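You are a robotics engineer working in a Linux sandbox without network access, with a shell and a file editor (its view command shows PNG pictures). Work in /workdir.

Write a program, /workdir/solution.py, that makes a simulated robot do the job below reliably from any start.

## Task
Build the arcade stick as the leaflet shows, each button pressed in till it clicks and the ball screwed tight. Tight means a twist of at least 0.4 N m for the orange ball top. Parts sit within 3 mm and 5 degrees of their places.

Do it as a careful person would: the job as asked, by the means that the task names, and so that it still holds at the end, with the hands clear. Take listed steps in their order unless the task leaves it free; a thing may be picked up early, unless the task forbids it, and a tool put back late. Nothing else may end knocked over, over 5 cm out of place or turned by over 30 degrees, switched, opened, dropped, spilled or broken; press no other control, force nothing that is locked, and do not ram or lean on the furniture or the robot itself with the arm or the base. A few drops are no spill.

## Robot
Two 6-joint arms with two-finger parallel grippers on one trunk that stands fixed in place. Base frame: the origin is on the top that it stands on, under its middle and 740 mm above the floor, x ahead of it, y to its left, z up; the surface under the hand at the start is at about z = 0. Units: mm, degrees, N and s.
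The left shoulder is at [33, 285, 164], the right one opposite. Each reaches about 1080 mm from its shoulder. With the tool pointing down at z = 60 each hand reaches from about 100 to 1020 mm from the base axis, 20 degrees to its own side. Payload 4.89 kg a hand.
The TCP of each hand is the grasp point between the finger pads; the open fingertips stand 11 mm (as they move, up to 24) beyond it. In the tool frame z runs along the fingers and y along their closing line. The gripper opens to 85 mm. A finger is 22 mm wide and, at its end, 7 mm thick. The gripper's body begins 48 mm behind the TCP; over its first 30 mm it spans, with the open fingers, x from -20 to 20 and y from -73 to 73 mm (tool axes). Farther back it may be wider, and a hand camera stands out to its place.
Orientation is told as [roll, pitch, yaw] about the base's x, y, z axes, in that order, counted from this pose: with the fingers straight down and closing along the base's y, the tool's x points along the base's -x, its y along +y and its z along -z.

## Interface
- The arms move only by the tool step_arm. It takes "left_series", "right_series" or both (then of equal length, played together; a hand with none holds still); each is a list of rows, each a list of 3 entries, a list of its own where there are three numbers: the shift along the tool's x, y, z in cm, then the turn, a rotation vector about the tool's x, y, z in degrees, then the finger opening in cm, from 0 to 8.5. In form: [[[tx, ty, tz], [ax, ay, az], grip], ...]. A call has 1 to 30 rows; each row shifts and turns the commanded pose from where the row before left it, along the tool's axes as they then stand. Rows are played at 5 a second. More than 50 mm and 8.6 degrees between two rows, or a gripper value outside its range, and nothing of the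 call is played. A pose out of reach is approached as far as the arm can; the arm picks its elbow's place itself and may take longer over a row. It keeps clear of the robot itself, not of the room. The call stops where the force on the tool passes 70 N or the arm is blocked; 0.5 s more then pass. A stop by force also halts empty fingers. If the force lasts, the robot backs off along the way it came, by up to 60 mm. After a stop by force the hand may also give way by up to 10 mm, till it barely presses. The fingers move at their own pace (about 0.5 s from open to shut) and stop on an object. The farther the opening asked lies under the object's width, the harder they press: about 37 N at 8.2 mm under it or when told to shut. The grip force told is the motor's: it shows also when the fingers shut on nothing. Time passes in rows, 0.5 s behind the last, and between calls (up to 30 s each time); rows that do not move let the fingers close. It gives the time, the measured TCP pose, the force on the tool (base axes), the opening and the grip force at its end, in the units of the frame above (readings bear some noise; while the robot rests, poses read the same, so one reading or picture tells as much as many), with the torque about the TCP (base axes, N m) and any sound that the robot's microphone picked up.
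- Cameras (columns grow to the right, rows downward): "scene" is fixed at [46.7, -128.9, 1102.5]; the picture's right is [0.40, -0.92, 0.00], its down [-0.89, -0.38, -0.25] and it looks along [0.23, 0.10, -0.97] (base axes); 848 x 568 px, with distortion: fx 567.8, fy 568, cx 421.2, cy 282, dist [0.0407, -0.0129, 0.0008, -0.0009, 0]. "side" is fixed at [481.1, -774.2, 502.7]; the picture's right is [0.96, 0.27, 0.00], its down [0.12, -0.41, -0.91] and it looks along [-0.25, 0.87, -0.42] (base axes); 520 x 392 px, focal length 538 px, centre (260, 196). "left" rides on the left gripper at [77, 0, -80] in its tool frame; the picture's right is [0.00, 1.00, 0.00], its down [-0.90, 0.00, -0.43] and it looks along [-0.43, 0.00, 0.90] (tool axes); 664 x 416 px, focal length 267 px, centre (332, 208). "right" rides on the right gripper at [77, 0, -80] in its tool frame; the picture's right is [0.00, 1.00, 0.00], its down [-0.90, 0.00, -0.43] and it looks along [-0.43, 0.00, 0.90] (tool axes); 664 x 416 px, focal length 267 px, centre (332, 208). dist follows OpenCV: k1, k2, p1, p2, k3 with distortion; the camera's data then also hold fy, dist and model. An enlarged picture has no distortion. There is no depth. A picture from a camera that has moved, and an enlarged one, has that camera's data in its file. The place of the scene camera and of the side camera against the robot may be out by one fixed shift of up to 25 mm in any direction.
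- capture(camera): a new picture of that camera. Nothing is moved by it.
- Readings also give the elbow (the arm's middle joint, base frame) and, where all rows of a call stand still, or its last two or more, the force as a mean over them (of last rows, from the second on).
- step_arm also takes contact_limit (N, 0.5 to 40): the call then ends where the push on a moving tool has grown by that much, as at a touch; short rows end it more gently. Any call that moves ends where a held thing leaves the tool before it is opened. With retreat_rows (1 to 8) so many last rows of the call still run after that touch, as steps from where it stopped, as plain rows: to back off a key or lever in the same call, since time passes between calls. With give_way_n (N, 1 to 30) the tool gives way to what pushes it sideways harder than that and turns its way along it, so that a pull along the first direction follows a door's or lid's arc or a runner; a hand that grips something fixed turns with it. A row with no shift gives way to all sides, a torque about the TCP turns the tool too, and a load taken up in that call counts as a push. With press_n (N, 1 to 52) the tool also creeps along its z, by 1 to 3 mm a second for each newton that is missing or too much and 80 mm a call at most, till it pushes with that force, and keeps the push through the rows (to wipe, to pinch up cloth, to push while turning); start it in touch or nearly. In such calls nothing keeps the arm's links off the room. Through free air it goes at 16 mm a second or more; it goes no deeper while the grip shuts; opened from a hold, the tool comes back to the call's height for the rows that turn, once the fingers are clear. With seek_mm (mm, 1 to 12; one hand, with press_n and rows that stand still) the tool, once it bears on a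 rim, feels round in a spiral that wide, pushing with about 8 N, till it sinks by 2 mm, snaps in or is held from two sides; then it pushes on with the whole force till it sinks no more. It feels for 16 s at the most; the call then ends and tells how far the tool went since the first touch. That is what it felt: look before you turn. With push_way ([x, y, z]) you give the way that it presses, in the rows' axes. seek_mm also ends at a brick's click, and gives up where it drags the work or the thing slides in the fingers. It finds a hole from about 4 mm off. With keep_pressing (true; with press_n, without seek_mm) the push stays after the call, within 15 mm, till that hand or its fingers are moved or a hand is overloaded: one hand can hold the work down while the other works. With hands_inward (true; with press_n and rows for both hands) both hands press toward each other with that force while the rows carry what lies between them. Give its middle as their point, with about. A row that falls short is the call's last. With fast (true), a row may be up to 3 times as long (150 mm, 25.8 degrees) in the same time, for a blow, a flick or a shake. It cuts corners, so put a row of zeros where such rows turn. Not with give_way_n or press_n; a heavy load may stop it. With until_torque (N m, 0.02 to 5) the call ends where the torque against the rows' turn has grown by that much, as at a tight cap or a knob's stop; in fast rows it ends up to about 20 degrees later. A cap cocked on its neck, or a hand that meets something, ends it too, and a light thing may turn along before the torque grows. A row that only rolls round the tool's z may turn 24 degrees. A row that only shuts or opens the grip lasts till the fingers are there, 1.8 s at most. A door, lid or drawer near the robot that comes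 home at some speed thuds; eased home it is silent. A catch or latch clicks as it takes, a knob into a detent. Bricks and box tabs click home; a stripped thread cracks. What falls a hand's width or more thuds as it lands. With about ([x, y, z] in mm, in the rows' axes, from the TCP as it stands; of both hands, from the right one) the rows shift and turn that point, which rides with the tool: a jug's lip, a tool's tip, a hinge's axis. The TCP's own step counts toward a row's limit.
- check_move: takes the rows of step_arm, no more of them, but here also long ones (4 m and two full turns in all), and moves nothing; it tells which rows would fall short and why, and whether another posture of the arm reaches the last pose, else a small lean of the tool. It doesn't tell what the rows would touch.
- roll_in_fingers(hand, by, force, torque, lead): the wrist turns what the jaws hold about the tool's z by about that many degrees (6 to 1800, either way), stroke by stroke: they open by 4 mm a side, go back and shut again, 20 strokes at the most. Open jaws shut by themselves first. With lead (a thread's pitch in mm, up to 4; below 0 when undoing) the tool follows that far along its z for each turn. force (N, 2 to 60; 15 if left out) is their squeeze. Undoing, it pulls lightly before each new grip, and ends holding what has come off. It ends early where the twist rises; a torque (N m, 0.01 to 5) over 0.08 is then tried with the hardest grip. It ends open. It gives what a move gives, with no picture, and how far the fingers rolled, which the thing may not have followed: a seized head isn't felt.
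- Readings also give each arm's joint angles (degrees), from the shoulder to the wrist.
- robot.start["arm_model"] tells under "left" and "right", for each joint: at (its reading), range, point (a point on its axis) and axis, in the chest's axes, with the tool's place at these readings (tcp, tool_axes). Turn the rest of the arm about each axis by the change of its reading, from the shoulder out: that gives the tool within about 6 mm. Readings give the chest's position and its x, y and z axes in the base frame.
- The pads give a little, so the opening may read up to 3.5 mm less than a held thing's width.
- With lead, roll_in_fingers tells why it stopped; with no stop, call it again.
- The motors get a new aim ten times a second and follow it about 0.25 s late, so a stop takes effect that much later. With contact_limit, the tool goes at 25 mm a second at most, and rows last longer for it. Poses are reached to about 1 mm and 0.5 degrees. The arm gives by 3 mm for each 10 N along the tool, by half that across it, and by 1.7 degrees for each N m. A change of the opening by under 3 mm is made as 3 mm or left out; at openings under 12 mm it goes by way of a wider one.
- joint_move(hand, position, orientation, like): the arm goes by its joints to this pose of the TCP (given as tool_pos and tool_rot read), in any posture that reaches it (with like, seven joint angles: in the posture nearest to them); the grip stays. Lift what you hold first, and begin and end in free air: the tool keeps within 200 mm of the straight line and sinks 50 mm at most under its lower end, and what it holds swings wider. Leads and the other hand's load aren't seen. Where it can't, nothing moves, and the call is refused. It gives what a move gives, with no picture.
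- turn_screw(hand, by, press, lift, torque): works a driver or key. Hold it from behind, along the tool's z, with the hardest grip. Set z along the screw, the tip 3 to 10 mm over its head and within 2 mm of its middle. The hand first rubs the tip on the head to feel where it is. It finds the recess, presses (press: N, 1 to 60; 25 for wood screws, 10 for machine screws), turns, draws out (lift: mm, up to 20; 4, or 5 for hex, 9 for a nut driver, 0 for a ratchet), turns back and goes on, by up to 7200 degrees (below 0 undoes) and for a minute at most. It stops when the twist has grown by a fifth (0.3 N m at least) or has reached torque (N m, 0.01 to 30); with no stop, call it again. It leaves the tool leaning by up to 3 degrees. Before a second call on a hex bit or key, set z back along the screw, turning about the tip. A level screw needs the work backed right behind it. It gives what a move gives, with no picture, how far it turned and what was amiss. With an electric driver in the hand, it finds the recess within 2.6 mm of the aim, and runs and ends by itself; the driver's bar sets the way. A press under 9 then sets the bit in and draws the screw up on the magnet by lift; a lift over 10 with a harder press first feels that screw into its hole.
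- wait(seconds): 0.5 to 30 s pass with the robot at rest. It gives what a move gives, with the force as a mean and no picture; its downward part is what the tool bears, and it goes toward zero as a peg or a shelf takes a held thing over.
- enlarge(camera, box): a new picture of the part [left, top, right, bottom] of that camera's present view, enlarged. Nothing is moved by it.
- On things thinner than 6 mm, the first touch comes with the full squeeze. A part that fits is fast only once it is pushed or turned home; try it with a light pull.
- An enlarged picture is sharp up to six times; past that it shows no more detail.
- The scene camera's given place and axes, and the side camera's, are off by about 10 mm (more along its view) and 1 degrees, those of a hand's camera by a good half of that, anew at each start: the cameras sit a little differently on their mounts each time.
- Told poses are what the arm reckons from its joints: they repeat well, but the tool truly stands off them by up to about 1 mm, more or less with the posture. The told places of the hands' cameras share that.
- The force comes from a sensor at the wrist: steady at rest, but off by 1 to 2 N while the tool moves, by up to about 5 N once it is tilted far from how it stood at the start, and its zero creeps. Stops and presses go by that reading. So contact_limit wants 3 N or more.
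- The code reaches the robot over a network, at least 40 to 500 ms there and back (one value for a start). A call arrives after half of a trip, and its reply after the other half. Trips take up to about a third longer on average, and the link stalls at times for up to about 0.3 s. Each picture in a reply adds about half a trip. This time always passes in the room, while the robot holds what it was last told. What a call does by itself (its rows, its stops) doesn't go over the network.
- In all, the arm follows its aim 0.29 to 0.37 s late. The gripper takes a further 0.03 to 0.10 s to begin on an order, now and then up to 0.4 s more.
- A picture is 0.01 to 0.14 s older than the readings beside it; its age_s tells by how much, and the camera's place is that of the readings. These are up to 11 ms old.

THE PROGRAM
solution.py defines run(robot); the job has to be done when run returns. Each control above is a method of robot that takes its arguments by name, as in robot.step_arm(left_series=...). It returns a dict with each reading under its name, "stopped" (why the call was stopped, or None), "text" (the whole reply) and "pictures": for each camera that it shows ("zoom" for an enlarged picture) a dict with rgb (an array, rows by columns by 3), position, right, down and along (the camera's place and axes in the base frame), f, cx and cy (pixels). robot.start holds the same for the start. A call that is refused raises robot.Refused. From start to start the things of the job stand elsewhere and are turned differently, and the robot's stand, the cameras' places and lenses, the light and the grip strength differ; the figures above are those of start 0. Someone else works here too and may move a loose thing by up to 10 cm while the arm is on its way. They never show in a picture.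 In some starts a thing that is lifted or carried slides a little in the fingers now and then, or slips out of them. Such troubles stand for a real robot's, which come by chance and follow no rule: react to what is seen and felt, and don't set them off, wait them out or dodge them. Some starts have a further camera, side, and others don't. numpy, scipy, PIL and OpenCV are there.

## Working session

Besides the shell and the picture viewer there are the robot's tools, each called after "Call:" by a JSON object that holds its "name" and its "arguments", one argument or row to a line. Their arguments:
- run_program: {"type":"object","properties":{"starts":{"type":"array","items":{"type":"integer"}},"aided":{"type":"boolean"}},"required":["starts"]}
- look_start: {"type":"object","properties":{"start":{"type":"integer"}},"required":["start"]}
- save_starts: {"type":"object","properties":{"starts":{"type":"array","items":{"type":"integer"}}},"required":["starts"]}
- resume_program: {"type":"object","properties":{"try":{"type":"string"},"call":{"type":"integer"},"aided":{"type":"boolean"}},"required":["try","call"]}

Start 0 reads:
time_s: 0.0
left_tool_pos: [568.2, 183.5, 278.0]
left_tool_rot: [0.0, 0.0, 0.0]
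left_wrist_force: [0.0, 0.0, 0.0]
left_wrist_torque: [0.0, 0.0, 0.0]
left_opening: 85.2
left_finger_force: 0.0
left_joint angles: [11.1, 7.8, 0.0, 91.7, 99.5, 90.0, 11.1]
left_elbow: [114.9, 401.9, 585.1]
right_tool_pos: [558.5, -316.1, 290.5]
right_tool_rot: [-0.1, 0.0, 0.1]
right_wrist_force: [0.0, 0.0, 0.0]
right_wrist_torque: [0.0, 0.0, 0.0]
right_opening: 85.2
right_finger_force: 0.1
right_joint angles: [-3.5, 0.4, 0.0, 97.9, 98.3, 90.1, -3.5]
right_elbow: [63.9, -413.1, 589.1]
chest position: [0.2, 0.0, 164.0]
chest axes: [[1.0, 0.0004, 0.0], [-0.0004, 1.0, 0.0], [0.0, 0.0, 1.0]]
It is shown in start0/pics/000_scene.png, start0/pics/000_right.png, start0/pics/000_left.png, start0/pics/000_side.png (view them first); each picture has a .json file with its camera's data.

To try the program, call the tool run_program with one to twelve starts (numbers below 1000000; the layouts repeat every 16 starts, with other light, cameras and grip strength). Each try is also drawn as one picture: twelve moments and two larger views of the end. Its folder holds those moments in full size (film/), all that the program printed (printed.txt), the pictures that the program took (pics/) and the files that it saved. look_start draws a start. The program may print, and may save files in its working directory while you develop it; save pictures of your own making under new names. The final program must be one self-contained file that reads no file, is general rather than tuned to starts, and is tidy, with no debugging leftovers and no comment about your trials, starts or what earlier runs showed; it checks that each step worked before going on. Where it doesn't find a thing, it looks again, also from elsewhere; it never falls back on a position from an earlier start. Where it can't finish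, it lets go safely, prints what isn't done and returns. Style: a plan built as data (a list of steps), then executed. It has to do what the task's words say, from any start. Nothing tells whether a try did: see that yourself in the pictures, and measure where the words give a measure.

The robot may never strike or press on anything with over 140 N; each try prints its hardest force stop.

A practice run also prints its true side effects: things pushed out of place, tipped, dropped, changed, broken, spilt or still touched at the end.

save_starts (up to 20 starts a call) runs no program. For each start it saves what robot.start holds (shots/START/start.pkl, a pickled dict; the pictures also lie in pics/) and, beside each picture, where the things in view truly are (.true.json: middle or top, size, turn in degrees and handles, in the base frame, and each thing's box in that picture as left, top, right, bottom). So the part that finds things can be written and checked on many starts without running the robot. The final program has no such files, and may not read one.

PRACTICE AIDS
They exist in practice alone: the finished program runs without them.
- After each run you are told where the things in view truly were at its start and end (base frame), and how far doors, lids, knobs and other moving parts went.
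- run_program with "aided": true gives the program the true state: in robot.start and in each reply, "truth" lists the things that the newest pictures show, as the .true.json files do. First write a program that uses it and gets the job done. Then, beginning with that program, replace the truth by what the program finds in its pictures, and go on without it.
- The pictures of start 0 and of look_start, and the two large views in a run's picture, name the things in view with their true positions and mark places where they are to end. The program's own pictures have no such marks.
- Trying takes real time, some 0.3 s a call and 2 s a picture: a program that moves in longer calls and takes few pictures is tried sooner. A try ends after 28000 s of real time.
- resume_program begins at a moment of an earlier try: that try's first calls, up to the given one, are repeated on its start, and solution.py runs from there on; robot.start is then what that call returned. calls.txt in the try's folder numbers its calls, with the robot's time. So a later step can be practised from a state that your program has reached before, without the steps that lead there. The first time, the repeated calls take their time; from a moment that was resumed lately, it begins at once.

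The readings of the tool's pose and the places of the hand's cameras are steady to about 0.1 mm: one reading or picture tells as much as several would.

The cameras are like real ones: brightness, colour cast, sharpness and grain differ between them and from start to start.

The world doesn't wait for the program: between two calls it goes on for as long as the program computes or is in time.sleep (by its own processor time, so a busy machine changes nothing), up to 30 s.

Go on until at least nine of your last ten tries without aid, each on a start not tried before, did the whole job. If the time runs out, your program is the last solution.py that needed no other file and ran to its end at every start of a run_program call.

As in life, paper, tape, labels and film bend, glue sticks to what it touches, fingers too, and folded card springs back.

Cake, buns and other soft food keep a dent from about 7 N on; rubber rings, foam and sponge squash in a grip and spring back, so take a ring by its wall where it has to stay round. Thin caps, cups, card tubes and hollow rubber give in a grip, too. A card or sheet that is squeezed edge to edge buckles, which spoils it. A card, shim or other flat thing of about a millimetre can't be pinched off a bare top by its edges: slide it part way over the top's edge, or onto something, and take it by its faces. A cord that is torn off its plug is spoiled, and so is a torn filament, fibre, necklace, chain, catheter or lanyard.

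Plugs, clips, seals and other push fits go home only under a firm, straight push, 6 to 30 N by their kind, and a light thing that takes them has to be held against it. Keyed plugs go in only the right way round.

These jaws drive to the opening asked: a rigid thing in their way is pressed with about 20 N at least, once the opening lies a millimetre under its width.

```bash
cd /workdir; ls -laR . | head -50; for f in start0/pics/*.json; do echo $f; cat $f; echo; done; nproc; python3 -V
```

```text
.:
total 16
drwxr-xr-x  4 agent agent 4096 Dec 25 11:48 .
drwxr-xr-x 22 root  root  4096 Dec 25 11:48 ..
drwxr-xr-x  2 agent agent 4096 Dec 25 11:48 pics
drwxr-xr-x  3 agent agent 4096 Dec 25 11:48 start0

./pics:
total 8
drwxr-xr-x 2 agent agent 4096 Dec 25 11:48 .
drwxr-xr-x 4 agent agent 4096 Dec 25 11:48 ..

./start0:
total 12
drwxr-xr-x 3 agent agent 4096 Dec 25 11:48 .
drwxr-xr-x 4 agent agent 4096 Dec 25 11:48 ..
drwxr-xr-x 2 agent agent 4096 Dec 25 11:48 pics

./start0/pics:
total 1656
drwxr-xr-x 2 agent agent   4096 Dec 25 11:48 .
drwxr-xr-x 3 agent agent   4096 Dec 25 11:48 ..
-rw-r--r-- 1 agent agent    194 Jan  1  1970 000_left.json
-rw-r--r-- 1 agent agent 352421 Jan  1  1970 000_left.png
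-rw-r--r-- 1 agent agent    192 Jan  1  1970 000_right.json
-rw-r--r-- 1 agent agent 333090 Jan  1  1970 000_right.png
-rw-r--r-- 1 agent agent    274 Jan  1  1970 000_scene.json
-rw-r--r-- 1 agent agent 670960 Jan  1  1970 000_scene.png
-rw-r--r-- 1 agent agent    194 Jan  1  1970 000_side.json
-rw-r--r-- 1 agent agent 305738 Jan  1  1970 000_side.png
start0/pics/000_left.json
{"position": [492.2, 183.9, 357.8], "right": [0.0007, 1.0, -0.0005], "down": [0.9025, -0.0004, 0.4306], "along": [0.4306, -0.0007, -0.9025], "f": 266.8, "cx": 332.0, "cy": 208.0, "age_s": 0.026}
start0/pics/000_right.json
{"position": [481.9, -315.2, 370.9], "right": [-0.0004, 1.0, -0.0015], "down": [0.902, 0.001, 0.4316], "along": [0.4316, -0.0011, -0.902], "f": 266.8, "cx": 332.0, "cy": 208.0, "age_s": 0.036}
start0/pics/000_scene.json
{"position": [46.7, -128.9, 1102.5], "right": [0.3973, -0.9177, 0.0], "down": [-0.889, -0.3848, -0.2483], "along": [0.2279, 0.0986, -0.9687], "f": 567.8, "cx": 421.2, "cy": 282.0, "fy": 568.0, "dist": [0.0407, -0.0129, 0.0008, -0.0009, 0], "model": "radial", "age_s": 0.077}
start0/pics/000_side.json
{"position": [481.1, -774.2, 502.7], "right": [0.9619, 0.2734, 0.0], "down": [0.1154, -0.4061, -0.9065], "along": [-0.2478, 0.872, -0.4222], "f": 538.5, "cx": 260.0, "cy": 196.0, "age_s": 0.062}
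2
Python 3.13.15
```

View /workdir/start0/pics/000_scene.png

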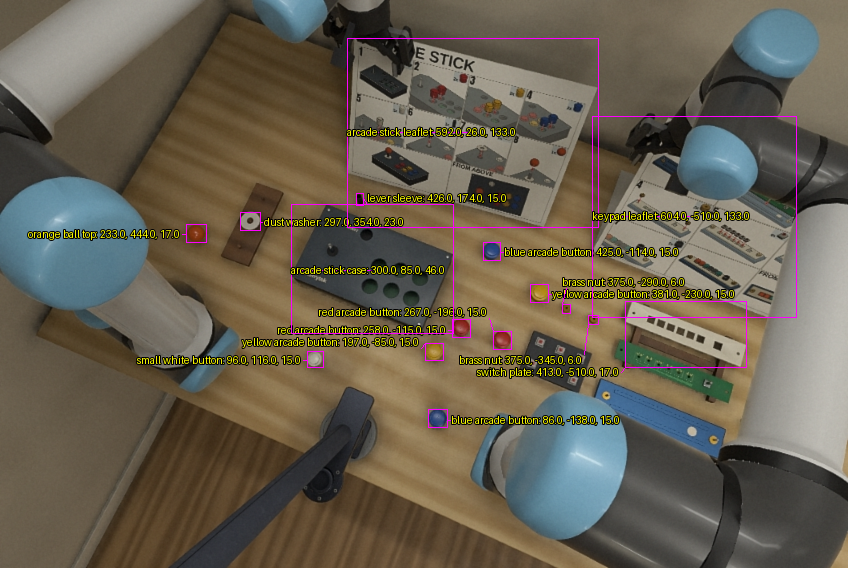

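View /workdir/start0/pics/000_right.png

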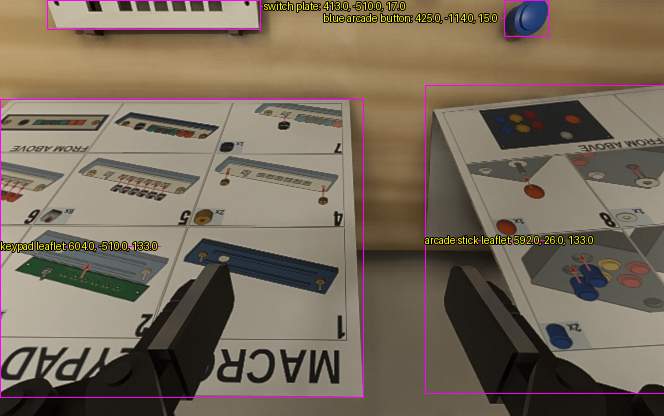

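View /workdir/start0/pics/000_left.png

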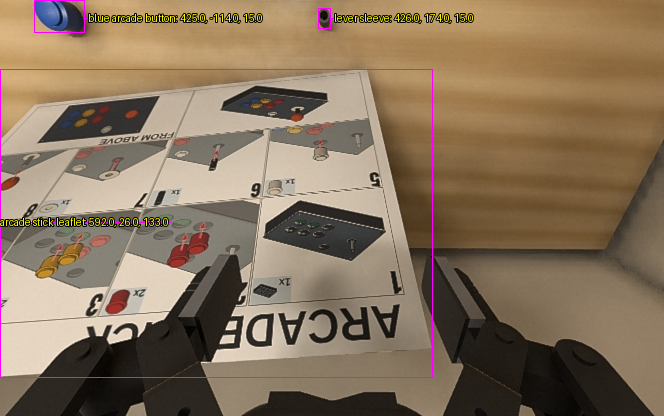

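View /workdir/start0/pics/000_side.png

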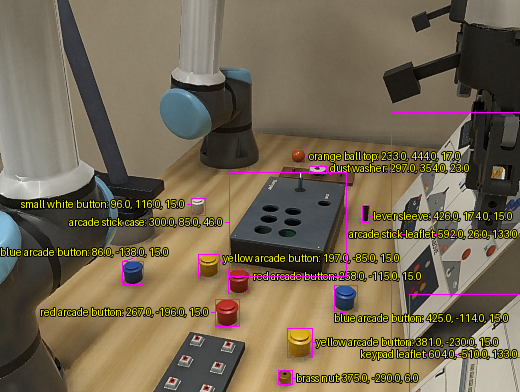

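Call:
{"name": "save_starts", "arguments": {
  "starts": [0,1,2,3,4,5,6,7,8,9,10,11,12,13,14,15]
}}

```text
shots/0: start.pkl, pics/000_scene.true.json, pics/000_right.true.json, pics/000_left.true.json, pics/000_side.true.json
shots/1: start.pkl, pics/000_scene.true.json, pics/000_right.true.json, pics/000_left.true.json, pics/000_side.true.json
shots/2: start.pkl, pics/000_scene.true.json, pics/000_right.true.json, pics/000_left.true.json, pics/000_side.true.json
shots/3: start.pkl, pics/000_scene.true.json, pics/000_right.true.json, pics/000_left.true.json, pics/000_side.true.json
shots/4: start.pkl, pics/000_scene.true.json, pics/000_right.true.json, pics/000_left.true.json, pics/000_side.true.json
shots/5: start.pkl, pics/000_scene.true.json, pics/000_right.true.json, pics/000_left.true.json, pics/000_side.true.json
shots/6: start.pkl, pics/000_scene.true.json, pics/000_right.true.json, pics/000_left.true.json, pics/000_side.true.json
shots/7: start.pkl, pics/000_scene.true.json, pics/000_right.true.json, pics/000_left.true.json, pics/000_side.true.json
shots/8: start.pkl, pics/000_scene.true.json, pics/000_right.true.json, pics/000_left.true.json, pics/000_side.true.json
shots/9: start.pkl, pics/000_scene.true.json, pics/000_right.true.json, pics/000_left.true.json, pics/000_side.true.json
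shots/10: start.pkl, pics/000_scene.true.json, pics/000_right.true.json, pics/000_left.true.json, pics/000_side.true.json
shots/11: start.pkl, pics/000_scene.true.json, pics/000_right.true.json, pics/000_left.true.json, pics/000_side.true.json
shots/12: start.pkl, pics/000_scene.true.json, pics/000_right.true.json, pics/000_left.true.json, pics/000_side.true.json
shots/13: start.pkl, pics/000_scene.true.json, pics/000_right.true.json, pics/000_left.true.json, pics/000_side.true.json
shots/14: start.pkl, pics/000_scene.true.json, pics/000_right.true.json, pics/000_left.true.json, pics/000_side.true.json
shots/15: start.pkl, pics/000_scene.true.json, pics/000_right.true.json, pics/000_left.true.json, pics/000_side.true.json
```

```bash
cd /workdir; ls -R shots | head -40; cat shots/0/pics/*scene.true.json
```

```text
shots:
0
1
10
11
12
13
14
15
2
3
4
5
6
7
8
9

shots/0:
pics
start.pkl

shots/0/pics:
000_left.json
000_left.png
000_left.true.json
000_right.json
000_right.png
000_right.true.json
000_scene.json
000_scene.png
000_scene.true.json
000_side.json
000_side.png
000_side.true.json

shots/1:
pics
start.pkl

{"time_s": 0.0, "things": [{"name": "lever sleeve", "centre": [426.0, 174.0, 15.0], "size": [12.0, 12.0, 30.0], "yaw": 111.0, "tilt": 0, "foot_top_z": [0.0, 30.0], "box": [356, 193, 363, 205]}, {"name": "dust washer", "centre": [297.0, 354.0, 23.0], "size": [38.0, 38.0, 2.0], "yaw": -88.0, "tilt": 0, "foot_top_z": [22.0, 24.0], "box": [240, 212, 260, 230]}, {"name": "small white button", "centre": [96.0, 116.0, 15.0], "size": [27.0, 27.0, 30.0], "yaw": -126.0, "tilt": 0, "foot_top_z": [0.0, 30.0], "box": [307, 351, 323, 367]}, {"name": "orange ball top", "centre": [233.0, 444.0, 17.0], "size": [35.0, 35.0, 33.0], "yaw": -169.0, "tilt": 0, "foot_top_z": [0.0, 33.0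], "box": [186, 224, 206, 242]}, {"name": "red arcade button", "centre": [258.0, -115.0, 15.0], "size": [33.0, 33.0, 30.0], "yaw": -64.0, "tilt": 0, "foot_top_z": [0.0, 30.0], "box": [452, 319, 470, 337]}, {"name": "red arcade button", "centre": [267.0, -196.0, 15.0], "size": [33.0, 33.0, 30.0], "yaw": -107.0, "tilt": 0, "foot_top_z": [0.0, 30.0], "box": [493, 331, 511, 349]}, {"name": "yellow arcade button", "centre": [381.0, -230.0, 15.0], "size": [33.0, 33.0, 30.0], "yaw": 19.0, "tilt": 0, "foot_top_z": [0.0, 30.0], "box": [530, 284, 548, 302]}, {"name": "yellow arcade button", "centre": [197.0, -85.0, 15.0], "size": [33.0, 33.0, 30.0], "yaw": 170.0, "tilt": 0, "foot_top_z": [0.0, 30.0], "box": [425, 343, 443, 360]}, {"name": "blue arcade button", "centre": [425.0, -114.0, 15.0], "size": [33.0, 33.0, 30.0], "yaw": -49.0, "tilt": 0, "foot_top_z": [0.0, 30.0], "box": [483, 242, 500, 260]}, {"name": "blue arcade button", "centre": [86.0, -138.0, 15.0], "size": [33.0, 33.0, 30.0], "yaw": -104.0, "tilt": 0, "foot_top_z": [0.0, 30.0], "box": [428, 409, 447, 427]}, {"name": "arcade stick leaflet", "centre": [592.0, 26.0, 133.0], "size": [420.0, 193.0, 265.0], "yaw": -84.0, "tilt": 0, "foot_top_z": [0.0, 265.0], "box": [347, 38, 598, 227]}, {"name": "keypad leaflet", "centre": [604.0, -510.0, 133.0], "size": [420.0, 193.0, 265.0], "yaw": -90.0, "tilt": 0, "foot_top_z": [0.0, 265.0], "box": [592, 116, 796, 317]}, {"name": "brass nut", "centre": [375.0, -290.0, 6.0], "size": [16.0, 16.0, 12.0], "yaw": -90.0, "tilt": 0, "foot_top_z": [0.0, 12.0], "box": [562, 304, 570, 313]}, {"name": "brass nut", "centre": [375.0, -345.0, 6.0], "size": [16.0, 16.0, 12.0], "yaw": -90.0, "tilt": 0, "foot_top_z": [0.0, 12.0], "box": [588, 315, 598, 324]}, {"name": "switch plate", "centre": [413.0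, -510.0, 17.0], "size": [220.0, 44.0, 5.0], "yaw": -90.0, "tilt": 0, "foot_top_z": [14.0, 19.0], "box": [625, 301, 746, 367]}, {"name": "arcade stick case", "centre": [300.0, 85.0, 46.0], "size": [270.0, 160.0, 91.0], "yaw": -90.0, "tilt": 0, "foot_top_z": [0.0, 91.0], "box": [291, 204, 453, 333]}]}
```

```bash
cd /workdir; cat > show_truth.py <<'E'
import json,sys,glob
for s in range(16):
    t=json.load(open(f'shots/{s}/pics/000_scene.true.json'))
    seen={}
    for f in glob.glob(f'shots/{s}/pics/*.true.json'):
        for th in json.load(open(f))['things']:
            seen.setdefault((th['name'],tuple(th['centre'])),th)
    print('==',s, len(t['things']),len(seen))
    print('; '.join(f"{k[0].replace(' arcade button','')} {[int(x) for x in k[1]]}"+(f" y{th['yaw']}" if 'case' in k[0] or 'leaf' in k[0] else '')+(f" T{th['tilt']}" if th['tilt'] else '') for k,th in seen.items()))
E
python3 show_truth.py; python3 -c "
import pickle
d=pickle.load(open('shots/0/start.pkl','rb'))
for k,v in d.items():
    if k=='pictures':
        for c,p in v.items(): print(c,{a:(b if a!='rgb' else b.shape) for a,b in p.items()})
    else: print(k,repr(v))
"
```

```text
== 0 16 16
lever sleeve [426, 174, 15]; dust washer [297, 354, 23]; small white button [96, 116, 15]; orange ball top [233, 444, 17]; red [258, -115, 15]; red [267, -196, 15]; yellow [381, -230, 15]; yellow [197, -85, 15]; blue [425, -114, 15]; blue [86, -138, 15]; arcade stick leaflet [592, 26, 133] y-84.0; keypad leaflet [604, -510, 133] y-90.0; brass nut [375, -290, 6]; brass nut [375, -345, 6]; switch plate [413, -510, 17]; arcade stick case [300, 85, 46] y-90.0
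== 1 16 16
lever sleeve [178, -98, 15]; dust washer [321, 263, 23]; small white button [363, 175, 15]; orange ball top [438, 77, 17]; red [157, 67, 15]; red [203, -190, 15]; yellow [391, -250, 15]; yellow [178, -342, 15]; blue [61, -171, 15]; blue [273, -212, 15]; arcade stick leaflet [591, -57, 133] y-87.0; brass nut [375, -390, 6]; brass nut [375, -445, 6]; keypad leaflet [604, -610, 133] y-90.0; key switch [292, -365, 13]; key switch [292, -405, 13]
== 2 16 16
lever sleeve [429, 69, 15]; dust washer [304, 214, 23]; small white button [167, 201, 15]; orange ball top [373, 285, 17]; red [323, -272, 15]; red [398, -248, 15]; yellow [146, -159, 15]; yellow [425, 2, 15]; blue [101, -35, 15]; blue [141, 47, 15]; arcade stick leaflet [583, 111, 133] y-93.0; keypad leaflet [604, -610, 133] y-90.0; switch plate [413, -610, 17]; brass nut [375, -445, 6]; arcade stick case [300, -15, 46] y-90.0; brass nut [375, -390, 6]
== 3 16 16
lever sleeve [441, 184, 15]; dust washer [253, 250, 23]; small white button [332, 343, 15]; orange ball top [433, 52, 17]; red [164, 34, 15]; red [420, -22, 15]; yellow [418, -180, 15]; yellow [338, -290, 15]; blue [150, -261, 15]; blue [166, -81, 15]; arcade stick leaflet [579, 44, 133] y-91.0; arcade stick case [300, -15, 46] y-90.0; brass nut [375, -390, 6]; peg board [253, 250, 13]; key switch [292, -365, 13]; brass nut [375, -445, 6]
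== 4 16 16
lever sleeve [413, 165, 15]; dust washer [273, 199, 23]; small white button [144, 10, 15]; orange ball top [368, 286, 17]; red [130, -139, 15]; red [359, -279, 15]; yellow [437, -15, 15]; yellow [373, -341, 15]; blue [353, -222, 15]; blue [47, -126, 15]; keypad leaflet [604, -610, 133] y-90.0; arcade stick leaflet [605, -89, 133] y-88.0; brass nut [375, -390, 6]; brass nut [375, -445, 6]; peg board [273, 199, 13]; arcade stick case [300, -15, 46] y-90.0
== 5 16 16
lever sleeve [433, 277, 15]; dust washer [240, 210, 23]; small white button [272, 328, 15]; orange ball top [172, 299, 17]; red [229, -307, 15]; red [315, -283, 15]; yellow [139, -82, 15]; yellow [453, -70, 15]; blue [101, -262, 15]; blue [445, -161, 15]; arcade stick leaflet [593, 72, 133] y-90.0; arcade stick case [300, -15, 46] y-90.0; brass nut [375, -390, 6]; peg board [240, 210, 13]; key switch [292, -365, 13]; brass nut [375, -445, 6]
== 6 16 16
lever sleeve [102, 38, 15]; dust washer [175, 210, 23]; small white button [75, -140, 15]; orange ball top [314, 298, 17]; red [194, -304, 15]; red [370, -291, 15]; yellow [388, -106, 15]; yellow [414, 0, 15]; blue [398, -177, 15]; blue [261, -226, 15]; keypad leaflet [554, -610, 133] y-90.0; switch plate [363, -610, 17]; arcade stick leaflet [563, -23, 133] y-89.0; brass nut [325, -445, 6]; board rest [325, -610, 7]; arcade stick case [250, -15, 46] y-90.0
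== 7 16 16
lever sleeve [328, 300, 15]; dust washer [190, 191, 23]; small white button [366, 209, 15]; orange ball top [158, 50, 17]; red [442, -167, 15]; red [397, -306, 15]; yellow [297, -295, 15]; yellow [436, -52, 15]; blue [288, -220, 15]; blue [351, -231, 15]; arcade stick leaflet [599, -45, 133] y-94.0; brass nut [375, -390, 6]; keypad leaflet [604, -610, 133] y-90.0; brass nut [375, -445, 6]; key switch [292, -365, 13]; key switch [292, -405, 13]
== 8 16 16
lever sleeve [425, 146, 15]; dust washer [378, 260, 23]; small white button [470, 118, 15]; orange ball top [438, 63, 17]; red [122, -190, 15]; red [135, 13, 15]; yellow [263, -211, 15]; yellow [446, -7, 15]; blue [96, -64, 15]; blue [215, -290, 15]; arcade stick leaflet [606, -50, 133] y-89.0; peg board [378, 260, 13]; keypad leaflet [604, -610, 133] y-90.0; arcade stick case [300, -15, 46] y-90.0; brass nut [375, -390, 6]; brass nut [375, -445, 6]
== 9 16 16
lever sleeve [176, 192, 15]; dust washer [302, 264, 23]; small white button [375, 158, 15]; orange ball top [448, 238, 17] T85; red [165, -176, 15]; red [440, 103, 15]; yellow [251, -219, 15]; yellow [98, -250, 15]; blue [332, -208, 15]; blue [90, -29, 15]; arcade stick leaflet [576, -8, 133] y-90.0; keypad leaflet [604, -610, 133] y-90.0; brass nut [375, -390, 6]; brass nut [375, -445, 6]; arcade stick case [300, -15, 46] y-90.0; peg board [302, 264, 13]
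== 10 16 16
lever sleeve [151, 94, 15]; dust washer [310, 235, 23]; small white button [308, 335, 15]; orange ball top [200, 162, 17]; red [293, -285, 15]; red [159, -15, 15]; yellow [98, -238, 15]; yellow [544, -227, 15]; blue [281, -200, 15]; blue [362, -262, 15]; arcade stick leaflet [522, 43, 133] y-89.0; keypad leaflet [604, -610, 133] y-90.0; arcade stick case [300, -15, 46] y-90.0; brass nut [375, -390, 6]; brass nut [375, -445, 6]; peg board [310, 235, 13]
== 11 16 16
lever sleeve [202, 166, 15]; dust washer [391, 266, 23]; small white button [277, 167, 15]; orange ball top [462, 165, 17]; red [279, -231, 15]; red [155, -138, 15]; yellow [352, -219, 15]; yellow [189, -224, 15]; blue [427, -192, 15]; blue [403, -317, 15]; arcade stick leaflet [602, 16, 133] y-92.0; keypad leaflet [604, -610, 133] y-90.0; brass nut [375, -390, 6]; brass nut [375, -445, 6]; switch plate [413, -610, 17]; arcade stick case [300, -15, 46] y-90.0
== 12 16 16
lever sleeve [429, 183, 15]; dust washer [325, 316, 23]; small white button [161, 260, 15]; orange ball top [295, 437, 17]; red [7, -103, 15]; red [297, -193, 15]; yellow [248, -111, 15]; yellow [445, -15, 15]; blue [116, -184, 15]; blue [427, 123, 15]; arcade stick leaflet [595, 5, 133] y-88.0; brass nut [375, -290, 6]; brass nut [375, -345, 6]; key switch [292, -265, 13]; key switch [292, -305, 13]; keypad leaflet [604, -510, 133] y-90.0
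== 13 16 16
lever sleeve [129, 170, 15]; dust washer [249, 250, 23]; small white button [414, 192, 15]; orange ball top [372, 259, 17]; red [402, -183, 15]; red [422, 39, 15]; yellow [232, -168, 15]; yellow [93, -155, 15]; blue [418, -40, 15]; blue [88, -19, 15]; keypad leaflet [554, -560, 133] y-90.0; arcade stick leaflet [570, 17, 133] y-90.0; brass nut [325, -340, 6]; brass nut [325, -395, 6]; key switch [242, -315, 13]; key switch [242, -355, 13]
== 14 16 16
lever sleeve [443, 57, 15]; dust washer [293, 283, 23]; small white button [104, 77, 15]; orange ball top [254, 171, 17]; red [270, -213, 15]; red [460, 2, 15]; yellow [77, -266, 15]; yellow [439, -85, 15]; blue [333, -258, 15]; blue [259, -287, 15]; keypad leaflet [604, -610, 133] y-90.0; arcade stick leaflet [611, -41, 133] y-93.0; switch plate [413, -610, 17]; brass nut [375, -445, 6]; board rest [375, -610, 7]; brass nut [375, -390, 6]
== 15 13 13
lever sleeve [98, 201, 15]; dust washer [309, 279, 23]; small white button [463, 148, 15]; orange ball top [160, 333, 17]; red [444, -41, 15]; red [294, -197, 15]; yellow [160, -87, 15]; yellow [364, -172, 15]; blue [78, 70, 15]; blue [149, -27, 15]; arcade stick leaflet [593, 97, 133] y-89.0; peg board [309, 279, 13]; arcade stick case [300, 35, 46] y-90.0
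stopped None
text 'time_s: 0.0\nleft_tool_pos: [568.2, 183.5, 278.0]\nleft_tool_rot: [0.0, 0.0, 0.0]\nleft_wrist_force: [0.0, 0.0, 0.0]\nleft_wrist_torque: [0.0, 0.0, 0.0]\nleft_opening: 85.2\nleft_finger_force: 0.0\nleft_joint angles: [11.1, 7.8, 0.0, 91.7, 99.5, 90.0, 11.1]\nleft_elbow: [114.9, 401.9, 585.1]\nright_tool_pos: [558.5, -316.1, 290.5]\nright_tool_rot: [-0.1, 0.0, 0.1]\nright_wrist_force: [0.0, 0.0, 0.0]\nright_wrist_torque: [0.0, 0.0, 0.0]\nright_opening: 85.2\nright_finger_force: 0.1\nright_joint angles: [-3.5, 0.4, 0.0, 97.9, 98.3, 90.1, -3.5]\nright_elbow: [63.9, -413.1, 589.1]\nchest position: [0.2, 0.0, 164.0]\nchest axes: [[1.0, 0.0004, 0.0], [-0.0004, 1.0, 0.0], [0.0, 0.0, 1.0]]'
time_s 0.0
left_tool_pos [568.2, 183.5, 278.0]
left_tool_rot [0.0, 0.0, 0.0]
left_wrist_force [0.0, 0.0, 0.0]
left_wrist_torque [0.0, 0.0, 0.0]
left_opening 85.2
left_finger_force 0.0
left_joint angles [11.1, 7.8, 0.0, 91.7, 99.5, 90.0, 11.1]
left_elbow [114.9, 401.9, 585.1]
right_tool_pos [558.5, -316.1, 290.5]
right_tool_rot [-0.1, 0.0, 0.1]
right_wrist_force [0.0, 0.0, 0.0]
right_wrist_torque [0.0, 0.0, 0.0]
right_opening 85.2
right_finger_force 0.1
right_joint angles [-3.5, 0.4, 0.0, 97.9, 98.3, 90.1, -3.5]
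right_elbow [63.9, -413.1, 589.1]
chest position [0.2, 0.0, 164.0]
chest axes [[1.0, 0.0004, 0.0], [-0.0004, 1.0, 0.0], [0.0, 0.0, 1.0]]
scene {'position': array([  46.7, -128.9, 1102.5]), 'right': array([ 0.3973, -0.9177,  0.    ]), 'down': array([-0.889 , -0.3848, -0.2483]), 'along': array([ 0.2279,  0.0986, -0.9687]), 'f': 567.8, 'cx': 421.2, 'cy': 282.0, 'fy': 568.0, 'dist': array([ 0.0407, -0.0129,  0.0008, -0.0009,  0.    ]), 'model': 'radial', 'age_s': 0.077, 'rgb': (568, 848, 3)}
right {'position': array([ 481.9, -315.2,  370.9]), 'right': array([-4.0e-04,  1.0e+00, -1.5e-03]), 'down': array([0.902 , 0.001 , 0.4316]), 'along': array([ 0.4316, -0.0011, -0.902 ]), 'f': 266.8, 'cx': 332.0, 'cy': 208.0, 'age_s': 0.036, 'rgb': (416, 664, 3)}
left {'position': array([492.2, 183.9, 357.8]), 'right': array([ 7.e-04,  1.e+00, -5.e-04]), 'down': array([ 9.025e-01, -4.000e-04,  4.306e-01]), 'along': array([ 4.306e-01, -7.000e-04, -9.025e-01]), 'f': 266.8, 'cx': 332.0, 'cy': 208.0, 'age_s': 0.026, 'rgb': (416, 664, 3)}
side {'position': array([ 481.1, -774.2,  502.7]), 'right': array([0.9619, 0.2734, 0.    ]), 'down': array([ 0.1154, -0.4061, -0.9065]), 'along': array([-0.2478,  0.872 , -0.4222]), 'f': 538.5, 'cx': 260.0, 'cy': 196.0, 'age_s': 0.062, 'rgb': (392, 520, 3)}
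arm_model {'left': {'at': [11.13, 7.83, 0.0, 91.71, 99.49, 89.97, 11.11], 'range': [[-170.0, 170.0], [-95.0, 112.0], [0.0, 0.0], [2.0, 164.0], [-66.0, 273.0], [-170.0, 170.0], [-175.0, 175.0]], 'point': [[60.0, 420.0, 0.0], [33.4, 284.6, 0.0], [33.4, 284.6, 0.0], [115.4, 402.0, 421.1], [494.7, 327.3, 356.1], [470.2, 202.7, 356.1], [568.2, 183.3, 256.1]], 'axis': [[0.0, 0.0, -1.0], [0.1931, 0.9812, 0.0], [0.0, 0.0, 0.0], [0.1931, 0.9812, 0.0], [-0.1931, -0.9812, 0.0], [0.9812, -0.1931, -0.0007], [0.0008, 0.0004, 1.0]], 'slides': [False, False, False, False, False, False, False], 'tcp': [568.1, 183.3, 114.0], 'tool_axes': [[-1.0, 0.0005, 0.0008], [0.0005, 1.0, -0.0004], [-0.0008, -0.0004, -1.0]]}, 'right': {'at': [-3.48, 0.42, 0.0, 97.87, 98.32, 90.07, -3.51], 'range': [[-170.0, 170.0], [-95.0, 112.0], [0.0, 0.0], [2.0, 164.0], [-66.0, 273.0], [-170.0, 170.0], [-175.0, 175.0]], 'point': [[60.0, -420.0, 0.0], [68.4, -282.3, 0.0], [68.4, -282.3, 0.0], [63.5, -413.2, 425.0], [450.7, -436.7, 368.5], [458.4, -310.0, 368.5], [558.3, -316.2, 268.5]], 'axis': [[0.0, 0.0, 1.0], [0.0606, 0.9982, 0.0], [0.0, 0.0, 0.0], [0.0606, 0.9982, 0.0], [-0.0606, -0.9982, 0.0], [-0.9982, 0.0606, -0.0005], [0.0004, -0.0013, -1.0]], 'slides': [False, False, False, False, False, False, False], 'tcp': [558.3, -316.3, 126.5], 'tool_axes': [[-1.0, -0.0005, -0.0004], [-0.0005, 1.0, -0.0013], [0.0004, -0.0013, -1.0]]}}
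```

```bash
cd /workdir; python3 -c "
from PIL import Image
for k in range(4):
    W=Image.new('RGB',(1696,1136))
    for i in range(4):
        W.paste(Image.open(f'shots/{4*k+i}/pics/000_scene.png'),((i%2)*848,(i//2)*568))
    W.save(f'/tmp/m{k}.png')
"; python3 -c "import numpy,scipy,cv2,PIL;print(numpy.__version__,scipy.__version__,cv2.__version__,PIL.__version__)"; pip list 2>/dev/null | head -40
```

```text
2.3.5 1.16.1 4.12.0 12.3.0
```

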